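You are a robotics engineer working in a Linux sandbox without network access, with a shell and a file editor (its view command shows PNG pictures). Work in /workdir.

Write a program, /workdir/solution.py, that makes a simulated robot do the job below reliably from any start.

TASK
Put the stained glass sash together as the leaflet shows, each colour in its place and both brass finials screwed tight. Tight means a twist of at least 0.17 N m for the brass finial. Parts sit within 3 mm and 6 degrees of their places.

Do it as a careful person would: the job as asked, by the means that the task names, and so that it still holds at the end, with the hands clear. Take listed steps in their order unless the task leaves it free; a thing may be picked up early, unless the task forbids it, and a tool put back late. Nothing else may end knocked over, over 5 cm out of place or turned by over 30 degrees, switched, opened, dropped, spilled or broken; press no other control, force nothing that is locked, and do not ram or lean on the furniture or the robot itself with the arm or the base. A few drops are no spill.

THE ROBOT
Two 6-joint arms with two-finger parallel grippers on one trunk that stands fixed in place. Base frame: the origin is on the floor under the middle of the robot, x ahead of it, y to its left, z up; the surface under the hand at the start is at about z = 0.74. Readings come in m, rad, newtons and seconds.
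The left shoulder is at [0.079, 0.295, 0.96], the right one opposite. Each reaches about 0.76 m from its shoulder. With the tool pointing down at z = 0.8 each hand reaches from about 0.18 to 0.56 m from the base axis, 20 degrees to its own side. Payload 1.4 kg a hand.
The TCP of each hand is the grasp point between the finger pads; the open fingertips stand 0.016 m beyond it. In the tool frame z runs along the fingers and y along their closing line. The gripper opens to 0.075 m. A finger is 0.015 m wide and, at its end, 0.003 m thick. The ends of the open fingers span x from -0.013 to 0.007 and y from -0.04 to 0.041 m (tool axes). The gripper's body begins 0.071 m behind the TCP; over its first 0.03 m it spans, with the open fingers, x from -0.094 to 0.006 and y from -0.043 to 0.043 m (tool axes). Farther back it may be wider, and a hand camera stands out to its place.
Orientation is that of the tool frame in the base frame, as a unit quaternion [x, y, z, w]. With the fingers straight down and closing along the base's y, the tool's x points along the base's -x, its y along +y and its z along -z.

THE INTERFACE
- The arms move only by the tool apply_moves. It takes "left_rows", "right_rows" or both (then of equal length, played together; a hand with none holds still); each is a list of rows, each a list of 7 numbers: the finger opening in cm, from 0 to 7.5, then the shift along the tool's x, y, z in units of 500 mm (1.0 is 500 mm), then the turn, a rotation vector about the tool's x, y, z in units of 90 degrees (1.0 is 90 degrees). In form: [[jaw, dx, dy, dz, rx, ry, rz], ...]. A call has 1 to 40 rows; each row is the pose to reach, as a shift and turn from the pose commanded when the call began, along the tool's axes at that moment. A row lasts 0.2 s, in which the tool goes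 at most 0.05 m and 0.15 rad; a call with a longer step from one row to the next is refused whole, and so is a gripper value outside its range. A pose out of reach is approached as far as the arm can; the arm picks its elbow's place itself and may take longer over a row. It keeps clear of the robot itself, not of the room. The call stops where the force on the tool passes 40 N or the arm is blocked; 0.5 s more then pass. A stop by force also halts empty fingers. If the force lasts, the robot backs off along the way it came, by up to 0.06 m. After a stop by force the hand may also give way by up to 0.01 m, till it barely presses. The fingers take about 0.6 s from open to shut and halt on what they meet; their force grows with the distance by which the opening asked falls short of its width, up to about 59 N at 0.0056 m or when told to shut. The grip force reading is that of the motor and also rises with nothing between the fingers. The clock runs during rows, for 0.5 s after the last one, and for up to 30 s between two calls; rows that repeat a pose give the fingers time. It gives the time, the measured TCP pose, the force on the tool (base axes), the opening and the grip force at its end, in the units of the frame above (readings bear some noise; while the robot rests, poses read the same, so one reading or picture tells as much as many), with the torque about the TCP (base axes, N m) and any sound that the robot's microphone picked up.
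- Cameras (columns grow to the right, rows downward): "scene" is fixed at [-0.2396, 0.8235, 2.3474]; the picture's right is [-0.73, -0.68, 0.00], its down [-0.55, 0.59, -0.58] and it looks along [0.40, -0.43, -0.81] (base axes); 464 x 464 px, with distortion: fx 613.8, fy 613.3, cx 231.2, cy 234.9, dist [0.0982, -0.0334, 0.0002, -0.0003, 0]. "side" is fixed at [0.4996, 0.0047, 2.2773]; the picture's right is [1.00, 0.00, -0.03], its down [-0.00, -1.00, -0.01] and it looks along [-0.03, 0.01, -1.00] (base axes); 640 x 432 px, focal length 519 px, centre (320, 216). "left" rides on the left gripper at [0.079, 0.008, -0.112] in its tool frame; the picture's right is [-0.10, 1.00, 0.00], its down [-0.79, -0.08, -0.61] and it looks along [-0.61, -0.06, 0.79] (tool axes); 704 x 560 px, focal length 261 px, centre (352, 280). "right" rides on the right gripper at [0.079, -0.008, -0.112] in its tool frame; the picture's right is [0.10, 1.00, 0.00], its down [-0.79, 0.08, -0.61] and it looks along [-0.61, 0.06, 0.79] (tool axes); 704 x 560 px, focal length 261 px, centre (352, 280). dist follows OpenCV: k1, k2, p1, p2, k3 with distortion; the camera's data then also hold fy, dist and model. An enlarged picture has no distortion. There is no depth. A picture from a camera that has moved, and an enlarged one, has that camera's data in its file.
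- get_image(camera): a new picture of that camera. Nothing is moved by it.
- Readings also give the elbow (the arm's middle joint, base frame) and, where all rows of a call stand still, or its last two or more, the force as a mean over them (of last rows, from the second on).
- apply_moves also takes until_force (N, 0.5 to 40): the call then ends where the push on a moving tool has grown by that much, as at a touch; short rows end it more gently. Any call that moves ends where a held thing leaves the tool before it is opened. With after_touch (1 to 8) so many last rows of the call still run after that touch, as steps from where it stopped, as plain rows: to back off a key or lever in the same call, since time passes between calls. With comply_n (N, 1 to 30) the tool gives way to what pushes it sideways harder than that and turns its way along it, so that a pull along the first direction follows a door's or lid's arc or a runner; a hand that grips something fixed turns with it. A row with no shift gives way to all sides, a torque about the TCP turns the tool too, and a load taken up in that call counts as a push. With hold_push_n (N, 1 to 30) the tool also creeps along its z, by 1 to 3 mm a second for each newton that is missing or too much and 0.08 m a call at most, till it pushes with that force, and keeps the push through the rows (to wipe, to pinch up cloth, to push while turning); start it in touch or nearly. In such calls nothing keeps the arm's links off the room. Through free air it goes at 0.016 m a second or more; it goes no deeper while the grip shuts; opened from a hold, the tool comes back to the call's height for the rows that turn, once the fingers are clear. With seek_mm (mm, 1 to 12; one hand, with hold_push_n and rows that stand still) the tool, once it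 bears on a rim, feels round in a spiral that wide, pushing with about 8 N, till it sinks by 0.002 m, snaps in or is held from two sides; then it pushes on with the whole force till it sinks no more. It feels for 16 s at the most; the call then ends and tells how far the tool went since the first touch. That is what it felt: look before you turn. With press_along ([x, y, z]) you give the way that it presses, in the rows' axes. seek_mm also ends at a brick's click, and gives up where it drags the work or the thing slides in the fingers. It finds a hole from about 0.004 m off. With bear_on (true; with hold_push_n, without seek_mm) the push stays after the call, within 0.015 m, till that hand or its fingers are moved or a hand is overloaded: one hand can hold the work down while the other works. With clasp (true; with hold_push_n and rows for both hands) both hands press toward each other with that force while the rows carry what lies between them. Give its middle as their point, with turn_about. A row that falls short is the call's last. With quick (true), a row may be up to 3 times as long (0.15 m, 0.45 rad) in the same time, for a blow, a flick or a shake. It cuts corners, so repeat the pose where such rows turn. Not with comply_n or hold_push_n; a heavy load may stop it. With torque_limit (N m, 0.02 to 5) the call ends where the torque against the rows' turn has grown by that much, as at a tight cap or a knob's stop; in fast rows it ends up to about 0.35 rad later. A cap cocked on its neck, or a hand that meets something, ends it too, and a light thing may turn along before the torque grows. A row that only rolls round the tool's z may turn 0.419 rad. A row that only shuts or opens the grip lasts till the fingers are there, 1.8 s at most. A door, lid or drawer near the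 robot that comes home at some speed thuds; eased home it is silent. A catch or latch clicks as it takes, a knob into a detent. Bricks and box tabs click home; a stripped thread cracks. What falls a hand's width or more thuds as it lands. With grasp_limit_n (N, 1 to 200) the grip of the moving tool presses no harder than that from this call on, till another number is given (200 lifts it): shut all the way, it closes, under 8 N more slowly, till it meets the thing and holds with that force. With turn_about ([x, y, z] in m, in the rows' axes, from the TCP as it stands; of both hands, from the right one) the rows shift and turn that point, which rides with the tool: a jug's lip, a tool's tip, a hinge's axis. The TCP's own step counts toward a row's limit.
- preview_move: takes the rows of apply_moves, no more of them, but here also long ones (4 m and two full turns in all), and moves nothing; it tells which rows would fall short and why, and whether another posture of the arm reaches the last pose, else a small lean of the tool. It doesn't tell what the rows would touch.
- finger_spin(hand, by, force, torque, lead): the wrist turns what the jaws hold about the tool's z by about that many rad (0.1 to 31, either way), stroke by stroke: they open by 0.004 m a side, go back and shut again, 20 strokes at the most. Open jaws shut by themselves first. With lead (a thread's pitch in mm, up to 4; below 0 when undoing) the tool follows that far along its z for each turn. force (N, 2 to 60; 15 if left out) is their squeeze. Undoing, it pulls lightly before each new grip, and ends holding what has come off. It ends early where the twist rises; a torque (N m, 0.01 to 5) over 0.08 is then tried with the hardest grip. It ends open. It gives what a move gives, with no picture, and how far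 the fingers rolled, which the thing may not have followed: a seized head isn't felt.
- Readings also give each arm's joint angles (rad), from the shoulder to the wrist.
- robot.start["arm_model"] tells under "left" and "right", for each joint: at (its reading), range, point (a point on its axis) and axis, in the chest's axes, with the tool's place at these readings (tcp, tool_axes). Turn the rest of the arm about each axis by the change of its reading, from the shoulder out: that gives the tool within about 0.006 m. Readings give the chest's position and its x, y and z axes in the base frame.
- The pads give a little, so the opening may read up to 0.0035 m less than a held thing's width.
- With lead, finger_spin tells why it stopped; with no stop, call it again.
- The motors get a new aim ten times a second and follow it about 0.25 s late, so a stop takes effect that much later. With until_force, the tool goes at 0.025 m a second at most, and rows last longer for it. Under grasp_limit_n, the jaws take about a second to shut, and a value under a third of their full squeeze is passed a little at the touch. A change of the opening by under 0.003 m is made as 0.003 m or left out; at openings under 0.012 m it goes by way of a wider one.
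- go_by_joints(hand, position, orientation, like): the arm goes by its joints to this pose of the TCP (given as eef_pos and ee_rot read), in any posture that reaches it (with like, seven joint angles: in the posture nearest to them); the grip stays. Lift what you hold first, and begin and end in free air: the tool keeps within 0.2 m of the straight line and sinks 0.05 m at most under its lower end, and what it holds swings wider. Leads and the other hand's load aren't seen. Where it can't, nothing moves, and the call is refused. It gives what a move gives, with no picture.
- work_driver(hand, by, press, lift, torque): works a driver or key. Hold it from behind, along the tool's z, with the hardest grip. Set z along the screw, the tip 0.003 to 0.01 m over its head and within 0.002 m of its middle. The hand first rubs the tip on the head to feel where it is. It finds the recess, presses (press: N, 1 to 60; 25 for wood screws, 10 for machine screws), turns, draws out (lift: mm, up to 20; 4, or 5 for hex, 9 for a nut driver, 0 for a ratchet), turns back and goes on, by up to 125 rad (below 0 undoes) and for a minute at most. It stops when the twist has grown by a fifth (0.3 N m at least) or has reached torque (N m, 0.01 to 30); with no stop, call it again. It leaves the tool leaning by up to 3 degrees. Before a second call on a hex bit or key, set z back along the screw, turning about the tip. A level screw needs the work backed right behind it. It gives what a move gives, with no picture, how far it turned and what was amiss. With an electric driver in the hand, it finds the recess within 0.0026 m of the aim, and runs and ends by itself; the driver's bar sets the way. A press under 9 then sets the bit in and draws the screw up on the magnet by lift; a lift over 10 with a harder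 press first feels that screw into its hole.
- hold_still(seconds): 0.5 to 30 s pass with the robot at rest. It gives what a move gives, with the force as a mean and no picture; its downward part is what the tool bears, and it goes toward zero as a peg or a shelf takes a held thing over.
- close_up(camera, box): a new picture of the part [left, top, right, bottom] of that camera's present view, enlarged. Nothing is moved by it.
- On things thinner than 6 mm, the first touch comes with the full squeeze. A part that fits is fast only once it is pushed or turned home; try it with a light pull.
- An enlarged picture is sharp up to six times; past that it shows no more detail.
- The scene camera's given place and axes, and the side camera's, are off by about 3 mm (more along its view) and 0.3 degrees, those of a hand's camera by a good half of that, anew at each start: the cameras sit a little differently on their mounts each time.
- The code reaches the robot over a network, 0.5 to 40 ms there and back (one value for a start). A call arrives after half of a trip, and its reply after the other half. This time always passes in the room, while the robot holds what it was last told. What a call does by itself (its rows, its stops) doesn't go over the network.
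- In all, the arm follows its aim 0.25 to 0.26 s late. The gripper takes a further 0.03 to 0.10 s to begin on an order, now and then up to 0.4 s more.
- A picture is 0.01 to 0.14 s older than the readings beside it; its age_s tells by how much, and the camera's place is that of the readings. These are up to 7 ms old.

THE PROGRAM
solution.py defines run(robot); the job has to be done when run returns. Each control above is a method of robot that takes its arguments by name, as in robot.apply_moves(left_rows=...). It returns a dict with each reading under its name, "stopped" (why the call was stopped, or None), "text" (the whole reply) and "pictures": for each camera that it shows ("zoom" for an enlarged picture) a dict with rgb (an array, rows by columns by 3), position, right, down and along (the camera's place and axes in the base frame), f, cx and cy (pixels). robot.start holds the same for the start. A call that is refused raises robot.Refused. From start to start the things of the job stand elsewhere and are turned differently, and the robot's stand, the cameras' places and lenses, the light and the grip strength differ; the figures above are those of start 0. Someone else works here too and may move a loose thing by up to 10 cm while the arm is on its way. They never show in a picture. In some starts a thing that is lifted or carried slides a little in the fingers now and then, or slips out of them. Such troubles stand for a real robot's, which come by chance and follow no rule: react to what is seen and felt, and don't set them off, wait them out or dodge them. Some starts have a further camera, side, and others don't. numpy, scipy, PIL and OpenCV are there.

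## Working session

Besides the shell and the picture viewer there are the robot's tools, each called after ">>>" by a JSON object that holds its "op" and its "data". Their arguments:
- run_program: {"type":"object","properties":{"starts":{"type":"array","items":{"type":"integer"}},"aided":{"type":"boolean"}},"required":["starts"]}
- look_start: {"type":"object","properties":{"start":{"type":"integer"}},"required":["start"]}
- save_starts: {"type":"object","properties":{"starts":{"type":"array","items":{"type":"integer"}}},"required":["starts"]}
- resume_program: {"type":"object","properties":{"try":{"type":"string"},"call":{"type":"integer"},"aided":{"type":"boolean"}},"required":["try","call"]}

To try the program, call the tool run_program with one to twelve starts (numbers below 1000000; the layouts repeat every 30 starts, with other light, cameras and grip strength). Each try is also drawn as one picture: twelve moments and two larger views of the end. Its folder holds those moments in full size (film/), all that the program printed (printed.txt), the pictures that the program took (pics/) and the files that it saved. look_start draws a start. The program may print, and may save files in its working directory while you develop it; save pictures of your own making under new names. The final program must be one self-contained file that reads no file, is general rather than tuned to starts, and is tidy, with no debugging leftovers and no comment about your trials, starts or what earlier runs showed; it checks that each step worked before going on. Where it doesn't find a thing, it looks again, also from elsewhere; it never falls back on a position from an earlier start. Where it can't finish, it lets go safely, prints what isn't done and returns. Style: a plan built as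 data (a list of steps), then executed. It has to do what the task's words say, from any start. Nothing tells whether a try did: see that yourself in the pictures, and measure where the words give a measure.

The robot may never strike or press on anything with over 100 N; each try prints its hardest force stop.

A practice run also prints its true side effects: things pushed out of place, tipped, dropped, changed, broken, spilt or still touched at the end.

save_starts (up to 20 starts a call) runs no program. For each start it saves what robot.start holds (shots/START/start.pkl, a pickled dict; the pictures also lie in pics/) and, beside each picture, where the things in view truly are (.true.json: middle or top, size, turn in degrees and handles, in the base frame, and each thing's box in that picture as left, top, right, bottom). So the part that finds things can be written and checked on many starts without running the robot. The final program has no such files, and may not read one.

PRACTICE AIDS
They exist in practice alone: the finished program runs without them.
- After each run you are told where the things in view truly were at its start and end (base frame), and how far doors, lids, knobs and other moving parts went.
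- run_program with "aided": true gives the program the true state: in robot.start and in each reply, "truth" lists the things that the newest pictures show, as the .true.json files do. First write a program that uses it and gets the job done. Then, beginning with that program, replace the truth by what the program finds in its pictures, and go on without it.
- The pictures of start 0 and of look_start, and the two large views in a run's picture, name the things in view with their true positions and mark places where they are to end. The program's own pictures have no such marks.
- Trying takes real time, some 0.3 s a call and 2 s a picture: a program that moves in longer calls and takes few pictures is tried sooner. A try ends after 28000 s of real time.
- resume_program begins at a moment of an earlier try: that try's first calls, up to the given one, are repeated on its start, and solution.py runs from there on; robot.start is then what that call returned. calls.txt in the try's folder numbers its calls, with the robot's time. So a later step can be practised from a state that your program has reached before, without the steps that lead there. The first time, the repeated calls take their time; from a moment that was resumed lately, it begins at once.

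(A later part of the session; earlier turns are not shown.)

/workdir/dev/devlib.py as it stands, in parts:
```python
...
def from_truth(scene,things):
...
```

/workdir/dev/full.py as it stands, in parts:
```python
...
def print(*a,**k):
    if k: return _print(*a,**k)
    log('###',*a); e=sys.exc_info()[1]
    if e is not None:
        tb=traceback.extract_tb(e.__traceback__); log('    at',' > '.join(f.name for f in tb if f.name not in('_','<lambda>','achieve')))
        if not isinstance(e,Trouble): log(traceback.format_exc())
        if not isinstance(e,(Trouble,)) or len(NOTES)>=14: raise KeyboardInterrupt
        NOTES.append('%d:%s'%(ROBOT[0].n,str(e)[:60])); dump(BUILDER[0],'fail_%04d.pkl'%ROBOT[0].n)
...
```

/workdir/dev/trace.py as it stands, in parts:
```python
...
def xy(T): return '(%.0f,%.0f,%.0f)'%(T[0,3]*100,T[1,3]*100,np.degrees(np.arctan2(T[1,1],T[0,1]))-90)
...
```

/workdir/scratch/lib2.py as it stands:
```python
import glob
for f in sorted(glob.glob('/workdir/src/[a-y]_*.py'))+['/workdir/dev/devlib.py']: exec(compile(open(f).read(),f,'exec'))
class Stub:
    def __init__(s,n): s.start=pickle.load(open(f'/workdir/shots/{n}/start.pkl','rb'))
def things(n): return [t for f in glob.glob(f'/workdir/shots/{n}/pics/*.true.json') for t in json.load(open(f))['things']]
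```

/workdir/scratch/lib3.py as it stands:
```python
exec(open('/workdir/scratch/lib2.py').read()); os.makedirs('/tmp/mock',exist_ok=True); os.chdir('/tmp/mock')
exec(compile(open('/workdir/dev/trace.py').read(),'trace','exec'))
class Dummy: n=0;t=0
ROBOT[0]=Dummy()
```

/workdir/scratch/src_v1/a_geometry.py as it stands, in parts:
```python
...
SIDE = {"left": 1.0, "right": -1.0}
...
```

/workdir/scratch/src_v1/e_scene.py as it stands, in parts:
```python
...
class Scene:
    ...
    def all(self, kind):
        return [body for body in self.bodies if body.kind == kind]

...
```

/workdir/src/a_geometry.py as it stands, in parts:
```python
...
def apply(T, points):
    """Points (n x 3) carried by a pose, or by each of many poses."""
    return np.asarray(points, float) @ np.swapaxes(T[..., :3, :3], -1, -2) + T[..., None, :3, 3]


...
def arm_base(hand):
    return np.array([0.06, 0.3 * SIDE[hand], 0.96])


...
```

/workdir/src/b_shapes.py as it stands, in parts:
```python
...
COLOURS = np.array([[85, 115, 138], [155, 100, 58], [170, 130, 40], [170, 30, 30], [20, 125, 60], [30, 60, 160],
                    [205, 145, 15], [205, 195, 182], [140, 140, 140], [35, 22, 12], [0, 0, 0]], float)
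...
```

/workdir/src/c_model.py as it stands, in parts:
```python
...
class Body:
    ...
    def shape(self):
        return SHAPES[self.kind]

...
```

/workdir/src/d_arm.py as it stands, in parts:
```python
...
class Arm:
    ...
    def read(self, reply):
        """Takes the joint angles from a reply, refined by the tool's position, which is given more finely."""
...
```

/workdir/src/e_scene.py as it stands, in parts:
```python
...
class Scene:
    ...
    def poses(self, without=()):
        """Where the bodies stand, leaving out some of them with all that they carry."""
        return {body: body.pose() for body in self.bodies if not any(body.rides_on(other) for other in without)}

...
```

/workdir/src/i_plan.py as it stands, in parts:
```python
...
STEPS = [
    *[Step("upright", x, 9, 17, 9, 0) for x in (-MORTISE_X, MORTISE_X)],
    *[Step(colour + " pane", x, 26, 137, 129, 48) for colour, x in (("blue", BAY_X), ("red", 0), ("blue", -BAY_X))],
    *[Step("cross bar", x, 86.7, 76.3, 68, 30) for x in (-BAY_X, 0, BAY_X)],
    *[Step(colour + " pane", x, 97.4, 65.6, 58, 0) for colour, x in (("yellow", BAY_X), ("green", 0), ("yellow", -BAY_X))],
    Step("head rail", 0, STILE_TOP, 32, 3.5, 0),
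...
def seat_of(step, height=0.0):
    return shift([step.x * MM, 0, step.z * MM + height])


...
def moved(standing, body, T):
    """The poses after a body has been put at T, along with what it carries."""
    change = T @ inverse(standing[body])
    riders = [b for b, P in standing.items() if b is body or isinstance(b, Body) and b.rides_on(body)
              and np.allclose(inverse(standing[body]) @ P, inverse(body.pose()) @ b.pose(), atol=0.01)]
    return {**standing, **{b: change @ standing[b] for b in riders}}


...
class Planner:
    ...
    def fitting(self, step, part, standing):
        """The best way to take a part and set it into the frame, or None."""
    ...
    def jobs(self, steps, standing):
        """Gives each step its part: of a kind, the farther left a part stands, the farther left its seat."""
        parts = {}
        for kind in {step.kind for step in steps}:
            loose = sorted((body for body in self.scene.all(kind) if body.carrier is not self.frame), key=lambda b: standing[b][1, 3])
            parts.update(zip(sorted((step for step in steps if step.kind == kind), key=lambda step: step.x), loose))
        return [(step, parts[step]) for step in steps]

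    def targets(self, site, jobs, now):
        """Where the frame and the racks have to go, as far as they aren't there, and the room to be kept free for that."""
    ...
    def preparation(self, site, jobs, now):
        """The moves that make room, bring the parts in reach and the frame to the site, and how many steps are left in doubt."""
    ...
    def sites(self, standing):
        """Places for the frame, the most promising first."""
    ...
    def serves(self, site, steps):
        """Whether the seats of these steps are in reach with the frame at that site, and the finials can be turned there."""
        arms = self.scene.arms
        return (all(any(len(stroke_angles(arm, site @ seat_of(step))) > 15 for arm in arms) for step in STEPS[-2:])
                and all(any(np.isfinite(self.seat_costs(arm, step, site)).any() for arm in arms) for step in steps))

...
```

```bash
cd /workdir; tail -4 /tmp/p1a.txt; cat >> dev/devlib.py <<'E'
def plan_view(worlds,name,marks=()):
    ims=[]
    for title,world in worlds:
        im=np.full((420,620,3),255,np.uint8); P=lambda p:np.int32(np.c_[310-p[:,1]*500,420-(p[:,0]-.05)*500])
        for h in SIDE: cv2.circle(im,tuple(map(int,P(arm_base(h)[None])[0])),int(.53*500),(200,200,200),1)
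        for b,T in world.items():
            c=tuple(map(int,COLOURS[b.shape.material][::-1])) if isinstance(b,Body) else (200,200,200)
            for h in b.shape.hulls: cv2.polylines(im,[cv2.convexHull(P(apply(T,h.points)))],True,(255,0,255) if b in marks else c,1)
        cv2.putText(im,title,(5,15),0,.5,(0,0,0)); ims.append(im)
    while len(ims)%3: ims.append(ims[0]*0)
    cv2.imwrite(name,np.vstack([np.hstack(ims[i:i+3]) for i in range(0,len(ims),3)]))
E
cat > scratch/p2.py <<'E'
exec(open('/workdir/scratch/lib3.py').read())
falls={}; worlds=[]; marks=[]
def log(*a): print(s,*a,flush=True)
for s in map(int,sys.argv[1:]):
    sc=Scene(Stub(s)); from_truth(sc,things(s)); P=Planner(sc,sc.all('frame')[0]); P.falls=falls; now=sc.poses()
    site=next(x for x in P.sites(now) if P.serves(x,STEPS)); jobs=P.jobs(STEPS,now); moves,bad=P.preparation(site,jobs,now)
    tg,res=P.targets(site,jobs,now); print('  targets',[(str(b),xy(T)) for b,T in tg.items()])
    for m in moves: now=moved(now,m.body,site if m.body is P.frame else m.goal)
    later=dict(now)
    for step,part in jobs:
        if not P.fitting(step,part,later): marks.append(part); print('  stuck',step.kind,step.x,xy(now[part]))
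        later[part]=site@seat_of(step)
    worlds.append((str(s),{**res,**now}))
plan_view(worlds,'/tmp/m.png',marks)
E
OMP_NUM_THREADS=1 python scratch/p2.py 3 10 13 15 26 1
```

```text
13 site (37,-3,-260) bad 1 3s croR croL heaL racL~ racL fraR
13 site (34,-0,90) bad 1 2s croL croL heaR racL~ racL fraL
13 site (34,-1,-260) bad 1 3s croR croL heaL racL~ racL~ racL fraR
14 site (35,-0,90) bad 0 1s croR racL fraL
3 site (37,1,90) bad 1 2s croR heaR fraR
  targets [('frame', '(37,1,90)')]
  stuck cross bar 87.4 (22,35,-152)
10 site (33,-0,90) bad 14 2s croL croL finL~
  targets [('frame', '(33,-0,90)'), ('rack', '(52,18,-86)')]
  stuck upright -43.7 (43,28,-89)
  stuck upright 43.7 (50,28,-89)
  stuck blue pane 87.4 (57,21,-86)
  stuck red pane 0 (60,-33,-61)
  stuck blue pane -87.4 (50,-39,-61)
  stuck cross bar -87.4 (36,-32,-85)
  stuck cross bar 0 (40,42,-184)
  stuck cross bar 87.4 (34,54,-268)
  stuck yellow pane 87.4 (63,21,-86)
  stuck green pane 0 (69,22,-86)
  stuck yellow pane -87.4 (55,-36,-61)
  stuck head rail 0 (44,-5,-97)
  stuck finial 136 (32,23,-236)
13 site (40,-0,90) bad 1 2s croR croL racL~ racL fraL
  targets [('frame', '(40,-0,90)'), ('rack', '(51,30,-82)')]
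  stuck cross bar 0 (66,12,-93)
15 site (36,-8,90) bad 1 3s heaR finL racL racR fraR!
  targets [('frame', '(36,-8,90)'), ('rack', '(53,-29,-112)'), ('rack', '(50,22,-99)')]
  stuck cross bar 0 (71,-6,-91)
26 site (38,-4,90) bad 3 3s croR~ heaR finL finR racR fraR
  targets [('frame', '(38,-4,90)'), ('rack', '(50,-46,-94)'), ('rack', '(58,21,-120)')]
  stuck blue pane 87.4 (60,15,-106)
  stuck yellow pane 87.4 (66,14,-106)
  stuck green pane 0 (71,12,-106)
1 site (33,2,90) bad 14 1s croL heaR
  targets [('frame', '(33,2,90)')]
  stuck upright 43.7 (33,43,-103)
  stuck blue pane 87.4 (31,29,-90)
  stuck red pane 0 (49,-27,-102)
  stuck blue pane -87.4 (37,-24,-102)
  stuck cross bar -87.4 (52,-3,-85)
  stuck cross bar 0 (46,6,-138)
  stuck cross bar 87.4 (34,54,-17)
  stuck yellow pane 87.4 (37,29,-90)
  stuck green pane 0 (43,29,-90)
  stuck yellow pane -87.4 (43,-25,-102)
  stuck head rail 0 (40,-42,-214)
  stuck finial 136 (62,45,-116)
```

View /tmp/m.png

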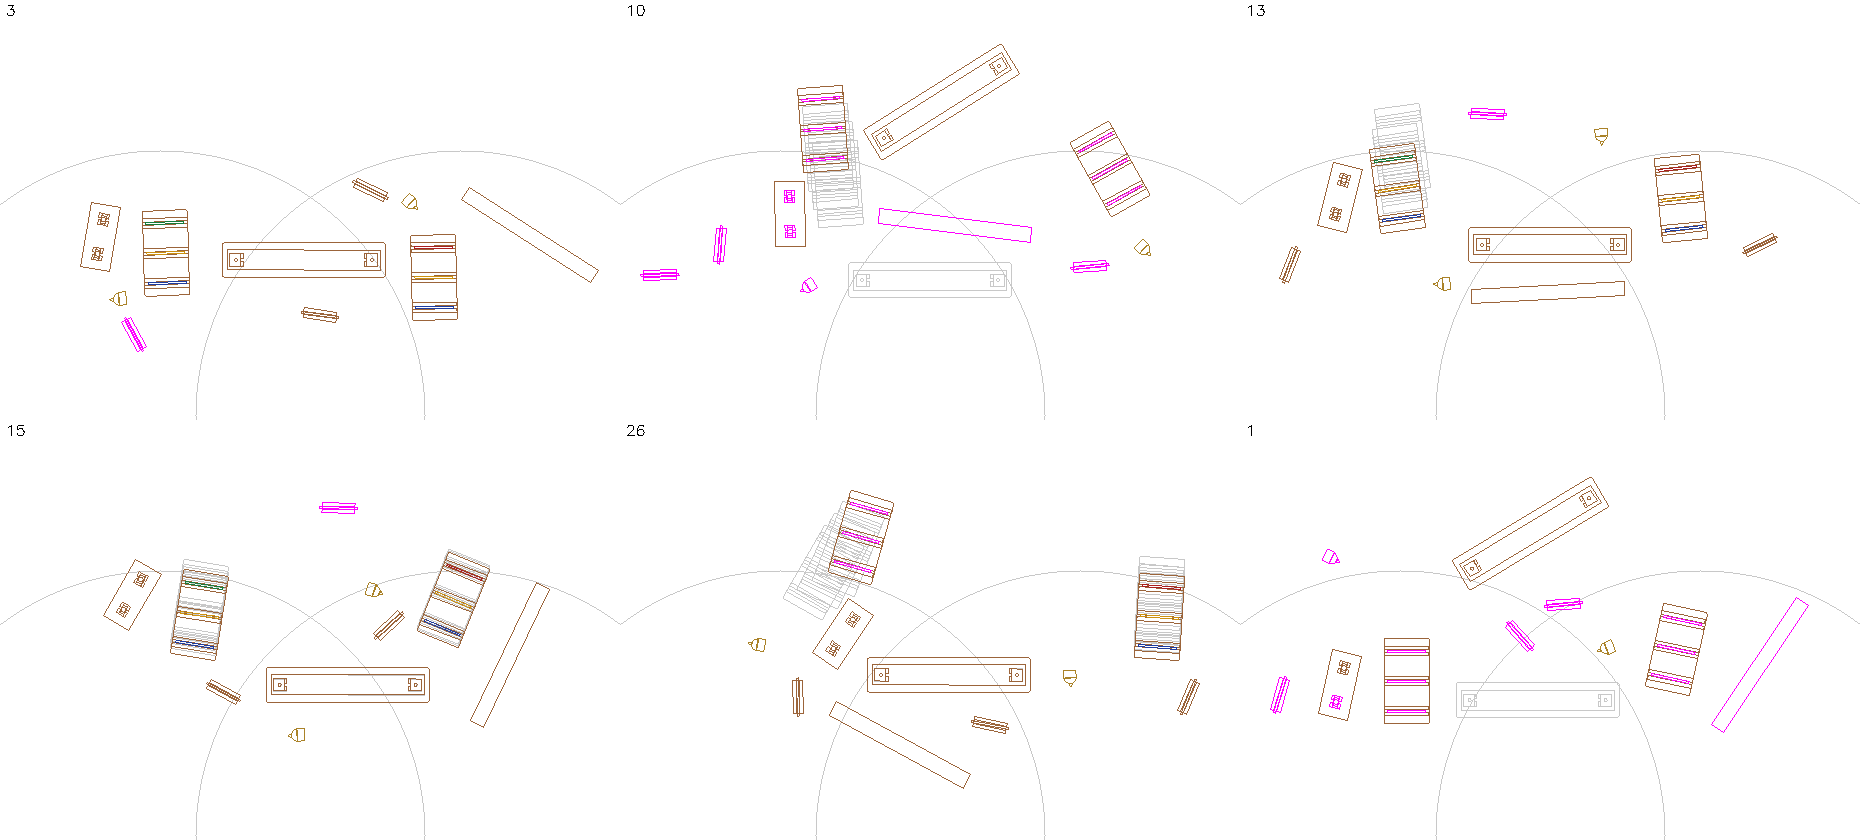

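```bash
cd /workdir && ls && wc -l src/*.py
```

```text
__pycache__
dev
pics
runs
scratch
shots
solution.py
src
start0
   157 src/a_geometry.py
   168 src/b_shapes.py
   243 src/c_model.py
   186 src/d_arm.py
   182 src/e_scene.py
   151 src/f_search.py
    89 src/g_grasps.py
   117 src/h_hands.py
   321 src/i_plan.py
    97 src/j_survey.py
   238 src/k_work.py
   177 src/l_main.py
  2126 total
```

```bash
cd /workdir && cat src/a_geometry.py src/b_shapes.py
```

```text
"""Assembles the stained glass sash.

The program keeps a model of the table top, with the pose of every part, of both hands and of the cameras in one
Kalman filter. Pictures correct the model by fitting the parts' edges; all moves are planned in the model.
"""
import contextlib
import itertools
from collections import namedtuple

import cv2
import numpy as np
from scipy.linalg import block_diag
from scipy.sparse.csgraph import dijkstra
from scipy.spatial import ConvexHull
from scipy.spatial.distance import cdist
from scipy.spatial.transform import Rotation

# ---------------------------------------------------------------------------------------------------------------------
# Geometry. Lengths are in metres, angles in radians; a pose is a 4 x 4 matrix, a twist a shift and a rotation vector.

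MM, DEG = 0.001, np.pi / 180
X, Y, Z = np.eye(3)
TABLE_Z = 0.74


class Trouble(Exception):
    """A step did not work out."""


def unit(v):
    return v / np.maximum(np.linalg.norm(v, axis=-1, keepdims=True), 1e-12)


def skew(v):
    return np.array([[0, -v[2], v[1]], [v[2], 0, -v[0]], [-v[1], v[0], 0]])


def shift(v):
    """The pose (or poses) that only shifts by v."""
    v = np.asarray(v, float)
    T = np.zeros(v.shape[:-1] + (4, 4)) + np.eye(4)
    T[..., :3, 3] = v
    return T


def turn(axis, angle):
    """The pose (or poses) that only turns about a unit axis."""
    angle = np.asarray(angle, float)[..., None, None]
    K = np.zeros((4, 4))
    K[:3, :3] = skew(axis)
    return np.eye(4) + np.sin(angle) * K + (1 - np.cos(angle)) * (K @ K)


def pose(position, rotation):
    T = shift(position)
    T[:3, :3] = rotation.as_matrix()
    return T


def inverse(T):
    out = np.zeros_like(T)
    out[..., :3, :3] = np.swapaxes(T[..., :3, :3], -1, -2)
    out[..., :3, 3] = -np.einsum("...ji,...j->...i", T[..., :3, :3], T[..., :3, 3])
    out[..., 3, 3] = 1
    return out


def apply(T, points):
    """Points (n x 3) carried by a pose, or by each of many poses."""
    return np.asarray(points, float) @ np.swapaxes(T[..., :3, :3], -1, -2) + T[..., None, :3, 3]


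def as_pose(twist):
    return pose(twist[:3], Rotation.from_rotvec(twist[3:]))


def as_twist(T):
    return np.r_[T[:3, 3], Rotation.from_matrix(T[:3, :3]).as_rotvec()]


def adjoint(T):
    """Carries a twist from the axes of T to the outer axes."""
    R = T[:3, :3]
    return np.block([[R, skew(T[:3, 3]) @ R], [np.zeros((3, 3)), R]])


def between(A, B, count):
    """Poses on the straight way from A (left out) to B."""
    step = as_twist(inverse(A) @ B)
    return np.array([A @ as_pose(step * (k + 1) / count) for k in range(count)])


def grid(*axes):
    return np.array(list(itertools.product(*axes)), float)


# ---------------------------------------------------------------------------------------------------------------------
# Kinematics of the arms, for one set of joint angles or for many at once.

SIDE = {"left": 1.0, "right": -1.0}
JOINT_LOW = np.array([-2.583, -1.536, 0.035, -1.536, 0.035, -2.059])
JOINT_HIGH = np.array([3.019, 2.059, 3.054, 1.536, 3.107, 2.059])
JOINT_ZERO = np.array([0, 0, 0, 0, np.pi / 2, 0])
LINKS = np.array([[0.02, 0, 0], [0, 0, 0.264], [-0.06, 0, 0.245], [0, 0, 0.074], [0, 0, 0], [0.044, 0, 0.1663]])
ARM_MASSES = [(1, LINKS[1] / 2, 1.2), (2, LINKS[2] / 2, 1.0), (3, LINKS[3] / 2, 0.85), (5, [0, 0, 0.066], 0.6)]


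def arm_base(hand):
    return np.array([0.06, 0.3 * SIDE[hand], 0.96])


def joint_axes(hand):
    return np.array([-SIDE[hand] * Z, Y, Y, Y, -SIDE[hand] * X, -SIDE[hand] * Z])


def chain(hand, q):
    """The poses of the six links, each at its joint, and last that of the tool."""
    T, poses = shift(arm_base(hand)), []
    for j, axis in enumerate(joint_axes(hand)):
        poses.append(T @ turn(axis, q[..., j] - JOINT_ZERO[j]))
        T = poses[-1] @ shift(LINKS[j])
    return np.stack(poses + [T], axis=-3)


def joint_twists(hand, links):
    """The twist that a turn of each joint gives the tool (6 x 6, in base axes about the base's origin)."""
    axes = np.einsum("jab,jb->ja", links[:6, :3, :3], joint_axes(hand))
    return np.vstack([np.cross(links[:6, :3, 3], axes).T, axes.T])


def joints_for(hand, T):
    """The joint angles, elbow up, that put the tool at T; NaN where T is too far away."""
    side, R = SIDE[hand], T[..., :3, :3]
    wrist = T[..., :3, 3] - R @ LINKS[5] - arm_base(hand)
    heading = np.arctan2(wrist[..., 1], wrist[..., 0])
    R = turn(Z, -heading)[..., :3, :3] @ R
    pitch = np.arctan2(R[..., 0, 2], R[..., 2, 2]) % (2 * np.pi)
    lean = np.arcsin(np.clip(R[..., 1, 2], -1, 1))
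    roll = np.arctan2(R[..., 1, 0], R[..., 1, 1])
    out = np.hypot(wrist[..., 0], wrist[..., 1]) - LINKS[0, 0] - LINKS[3, 2] * np.sin(pitch)
    up = wrist[..., 2] - LINKS[3, 2] * np.cos(pitch)
    upper, fore = np.linalg.norm(LINKS[1:3], axis=1)
    cos = (out ** 2 + up ** 2 - upper ** 2 - fore ** 2) / (2 * upper * fore)
    bend = np.arccos(np.where(np.abs(cos) <= 1, cos, np.nan))
    shoulder = np.arctan2(out, up) - np.arctan2(fore * np.sin(bend), upper + fore * cos)
    elbow = bend + np.arctan2(-LINKS[2, 0], LINKS[2, 2])
    return np.stack([-side * heading, shoulder, elbow, pitch - shoulder - elbow, np.pi / 2 + side * lean, -side * roll], -1)


def gravity_load(hand, links, masses):
    """The torque at each joint from masses, each given as link, centre and kg."""
    axes = np.einsum("...jab,jb->...ja", links[..., :6, :3, :3], joint_axes(hand))
    load = np.zeros(axes.shape[:-1])
    for k, centre, mass in masses:
        lever = apply(links[..., k, :, :], [centre]) - links[..., :6, :3, 3]
        load += (np.arange(6) <= k) * np.sum(axes * np.cross(lever, -9.81 * mass * Z), axis=-1)
    return load


# ---------------------------------------------------------------------------------------------------------------------
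# The shapes of the parts. Their sizes are given in mm; each stands on its own origin, with its length along x.

TABLE, WOOD, BRASS, RED, GREEN, BLUE, YELLOW, PAPER, STEEL, HOLE, UNKNOWN = range(11)
COLOURS = np.array([[85, 115, 138], [155, 100, 58], [170, 130, 40], [170, 30, 30], [20, 125, 60], [30, 60, 160],
                    [205, 145, 15], [205, 195, 182], [140, 140, 140], [35, 22, 12], [0, 0, 0]], float)
GLASS = {"red": RED, "green": GREEN, "blue": BLUE, "yellow": YELLOW}
RAIL_TOP, STILE_TOP, STUD_TOP, STUD_X, MORTISE_X, BAY_X, RACK_PITCH = 26, 163, 195, 136, 43.7, 87.4, 60


class Solids:
    """A union of convex solids, each given by its corners."""

    def __init__(self, clouds):
        self.hulls = [ConvexHull(cloud) for cloud in clouds]
        planes = [np.unique(np.round(hull.equations, 7) + 0.0, axis=0) for hull in self.hulls]
        self.planes, self.firsts = np.vstack(planes), np.cumsum([0] + [len(p) for p in planes[:-1]])

    def distance(self, points):
        """How far each point lies outside, at least; below zero it lies inside."""
        heights = points @ self.planes[:, :3].T + self.planes[:, 3]
        return np.maximum.reduceat(heights, self.firsts, axis=1).min(axis=1)

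    def hits(self, origin, rays):
        """Where each ray first enters, as a multiple of the ray; infinite where it misses."""
        slope = rays @ self.planes[:, :3].T
        t = -(self.planes[:, :3] @ origin + self.planes[:, 3]) / np.where(np.abs(slope) < 1e-12, 1e-12, slope)
        enter = np.maximum.reduceat(np.where(slope <= -1e-12, t, -np.inf), self.firsts, axis=1)
        leave = np.minimum.reduceat(np.where(slope > -1e-12, t, np.inf), self.firsts, axis=1)
        return np.where((enter < leave) & (leave > 0), enter, np.inf).min(axis=1)

    def edges(self):
        """Each edge as its two ends, the normals of its two faces and the number of its solid."""
        for k, hull in enumerate(self.hulls):
            for face, (corners, beside) in enumerate(zip(hull.simplices, hull.neighbors)):
                for opposite, other in enumerate(beside):
                    n1, n2 = hull.equations[[face, other], :3]
                    if other > face and n1 @ n2 < 0.99999:
                        yield (*hull.points[np.delete(corners, opposite)], n1, n2, k)


def along(a, b, spacing):
    count = max(1, int(np.linalg.norm(b - a) / spacing))
    return a + (np.arange(count)[:, None] + 0.5) / count * (b - a)


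class Shape(Solids):
    """A part: its solids, a rough hull to keep clear of, and points along the edges that can show in a picture."""

    def __init__(self, material, solids, steel=(), holes=(), doubt=0.08, spacing=1.5):
        clouds = [np.asarray(cloud) * MM for cloud in (*solids, *steel)]
        super().__init__(clouds)
        self.material, self.doubt, self.spacing = material, doubt * MM, spacing * MM
        self.rough = Solids([cloud if len(cloud) <= 8 else bounding_box(cloud) for cloud in clouds])
        self.box = bounding_box(np.vstack(clouds))
        self.centre, self.radius = self.box.mean(axis=0), np.linalg.norm(np.ptp(self.box, axis=0)) / 2
        inner = np.random.default_rng(0).uniform(self.box[0], self.box[-1], (4000, 3))
        self.inner = inner[self.distance(inner) < 0][:int(30 + 400 * self.radius)]
        self.skin = np.vstack([[a, *along(a, b, 8 * MM), b] for a, b, *_ in self.rough.edges()])
        self.skin = self.skin[np.unique(np.round(self.skin / (3 * MM)), axis=0, return_index=True)[1]]
        edges = [(a, b, n1, n2, material if k < len(solids) else STEEL) for a, b, n1, n2, k in self.edges()]
        for rim in holes:
            edges += [(a, b, Z, np.cross(Z, unit(b - a)), HOLE) for a, b in zip(rim * MM, np.roll(rim, -1, axis=0) * MM)]
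        rows = np.array([[*point, *unit(b - a), *n1, *n2, kind, number] for number, (a, b, n1, n2, kind) in enumerate(edges)
                         for point in along(a, b, self.spacing)])
        rows = rows[(rows[:, 12] == HOLE) | self.is_crease(rows[:, :3], rows[:, 3:6], rows[:, 6:9])]
        self.points, self.tangents, self.normals1, self.normals2 = (rows[:, i:i + 3] for i in (0, 3, 6, 9))
        self.materials, self.edge_numbers = rows[:, 12:].astype(int).T
        self.rounded = np.sum(self.normals1 * self.normals2, axis=1) > 0.85

    def is_crease(self, points, tangents, normals):
        """Tells the true edges from those that lie inside the part, or flat in one of its faces."""
        across = np.cross(tangents, normals)
        inside = sum(self.distance(points + 0.2 * MM * (np.cos(a) * normals + np.sin(a) * across)) < 0
                     for a in (np.arange(32) + 0.5) * np.pi / 16)
        return (inside != 16) & (inside < 29)


def bounding_box(points):
    return grid(*zip(points.min(axis=0), points.max(axis=0)))


def span(width, middle=0.0):
    return middle - width / 2, middle + width / 2


def lathe(profile, x=0.0, sides=16):
    return np.array([[x + r * np.cos(a), r * np.sin(a), z] for r, z in profile for a in np.arange(sides) * 2 * np.pi / sides])


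def prism(xs, section):
    return np.array([[x, y, z] for x in xs for y, z in section])


def slab(length, width, height, radius):
    """A board with rounded edges."""
    ball = lathe([(radius * np.cos(a), radius * np.sin(a)) for a in np.arange(-90, 91, 30) * DEG], sides=8)
    return np.vstack([ball + c for c in grid(span(length - 2 * radius), span(width - 2 * radius), (radius, height - radius))])


def cheeks(xs, foot, top):
    """The two walls of a groove for the glass, with its wider mouth at the top."""
    return [prism(xs, [(s * 2.5, foot), (s * 12, foot), (s * 12, top), (s * 4.5, top), (s * 2.5, top - 3.3)]) for s in (-1, 1)]


def make_shapes():
    frame = [slab(326, 70, 8, 3.5), grid(span(306), span(40), (8, RAIL_TOP))]
    upright = [grid(span(10), span(16), (0, 17)), grid(span(10), span(24), (17, 154)),
               lathe([(4.3, 154), (4.3, 159), (1.6, 164)])]
    cross_bar = [grid(span(65.7), span(6.7), (3.3, 10.7)), grid(span(76), span(4), span(7.2, 7))]
    rack = [slab(90, 170, 6, 2.9)]
    for s in (-1, 1):
        frame += [grid((s * 126.1, s * 148), span(24), (RAIL_TOP, STILE_TOP)), *cheeks((s * 121.1, s * 126.1), RAIL_TOP, STILE_TOP)]
        upright += cheeks((s * 5, s * 10), 17, 154)
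        cross_bar.append(prism(span(65.7), [(s * y, z) for y, z in ((10, 0), (10, 14), (4.7, 14), (3.35, 10.7), (3.35, 3.3), (4.7, 0))]))
        rack += [grid(span(89.6), span(7.1, k * RACK_PITCH + s * 6.35), (6, 19.5)) for k in (-1, 0, 1)]
    studs = [lathe([(3, STILE_TOP), (3, STUD_TOP - 1), (2, STUD_TOP)], s * STUD_X, 12) for s in (-1, 1)]
    mortises = [grid(span(10.4, s * MORTISE_X), span(16.5), [RAIL_TOP])[[0, 2, 3, 1]] for s in (-1, 1)]
    bores = [lathe([(r, 20)], s * x) for s in (-1, 1) for r, x in ((3.5, STUD_X), (4.5, MORTISE_X))]
    finial = [lathe([(12.5, 0), (12.5, 14.4)], sides=24), lathe([(12.4, 14.4), (9.7, 20.8), (3.75, 25.6)], sides=24),
              lathe([(3.75, 25.6), (1, 32)], sides=12)]
    leaflet = [prism(span(420), [(0, 0), (3, 0), (148, 274), (151, 274)]), grid(span(420), (0, 200), (0, 2))]
    return {"frame": Shape(WOOD, frame, studs, mortises), "upright": Shape(WOOD, upright), "cross bar": Shape(WOOD, cross_bar),
            "head rail": Shape(WOOD, [grid(span(306), span(30), (0, 20))], holes=bores),
            "finial": Shape(BRASS, finial, doubt=0.2), "rack": Shape(WOOD, rack, spacing=3),
            "block": Shape(WOOD, [grid(span(60), span(130), (0, 23))], doubt=0.3, spacing=3),
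            "leaflet": Shape(PAPER, leaflet, spacing=20),
            **{name + " pane": Shape(glass, [grid(span(76), span(4), (0, 64))]) for name, glass in GLASS.items()}}


SHAPES = make_shapes()

# The robot as balls (x, y, z, radius). A finger is a wedge: straight on the camera's side, slanted on the other.
FINGER_Z = [-58, -51, -46, -37, -21, 0, 16]
FINGER_BACK, FINGER_THICKNESS, FINGER_FRONT = [-97, -97, -80, -60, -40, -19, -5], [38, 36, 32, 26, 18, 10, 3], 8


def finger_balls():
    balls = []
    for z in (14.5, 11, 7, 2, -4, -12, -21, -31, -42):
        radius, back = np.interp(z, FINGER_Z, FINGER_THICKNESS) / 2, np.interp(z, FINGER_Z, FINGER_BACK)
        xs = np.linspace(back + 1.3 * radius, FINGER_FRONT - radius, int((FINGER_FRONT - back) / radius / 1.3))
        balls += [[x, radius, z, radius] for x in xs]
    for z in np.arange(10, -52, -5):
        balls += [[np.interp(z, FINGER_Z, FINGER_BACK) + 2, 1.5, z, 1.5], [FINGER_FRONT - 1.5, 1.5, z, 1.5]]
    return np.array(balls + [[x, y, -58, 9] for x in np.linspace(-92, 0, 7) for y in (9, 29)]) * MM


FINGER_BALLS = finger_balls()
HAND_BALLS = np.vstack([grid(np.linspace(-88, -3, 5), (-31, -10, 10, 31), [-75], [16]), grid([-44], [0], (-110, -140), [36]),
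                        [[-80, 0, -100, 20]]]) * MM
CAMERA_BALLS = np.vstack([grid(np.arange(-5, 70, 14), [0], [-122], [9]), [[88, 0, -122, 25]]]) * MM
ARM_BALLS = [(1, LINKS[1], 5, 0.05), (2, LINKS[2], 7, 0.042), (3, LINKS[3], 2, 0.04)]
SHUT_HAND = np.vstack([FINGER_BALLS, FINGER_BALLS * [1, -1, 1, 1], HAND_BALLS, CAMERA_BALLS])
SPREAD = np.outer(np.sign(SHUT_HAND[:, 1]) * (np.arange(len(SHUT_HAND)) < 2 * len(FINGER_BALLS)), [0, 0.5, 0, 0])


def hand_balls(opening):
    """The balls of a hand in the tool's axes, for one opening or for many."""
    return SHUT_HAND + np.multiply.outer(opening, SPREAD)


def arm_balls(links):
    """The centres and radii of the balls that make up an arm without its hand."""
    centres = [apply(links[..., k, :, :], np.linspace(link / count, link, count)) for k, link, count, _ in ARM_BALLS]
    return np.concatenate(centres, axis=-2), np.concatenate([[radius] * count for _, _, count, radius in ARM_BALLS])
```

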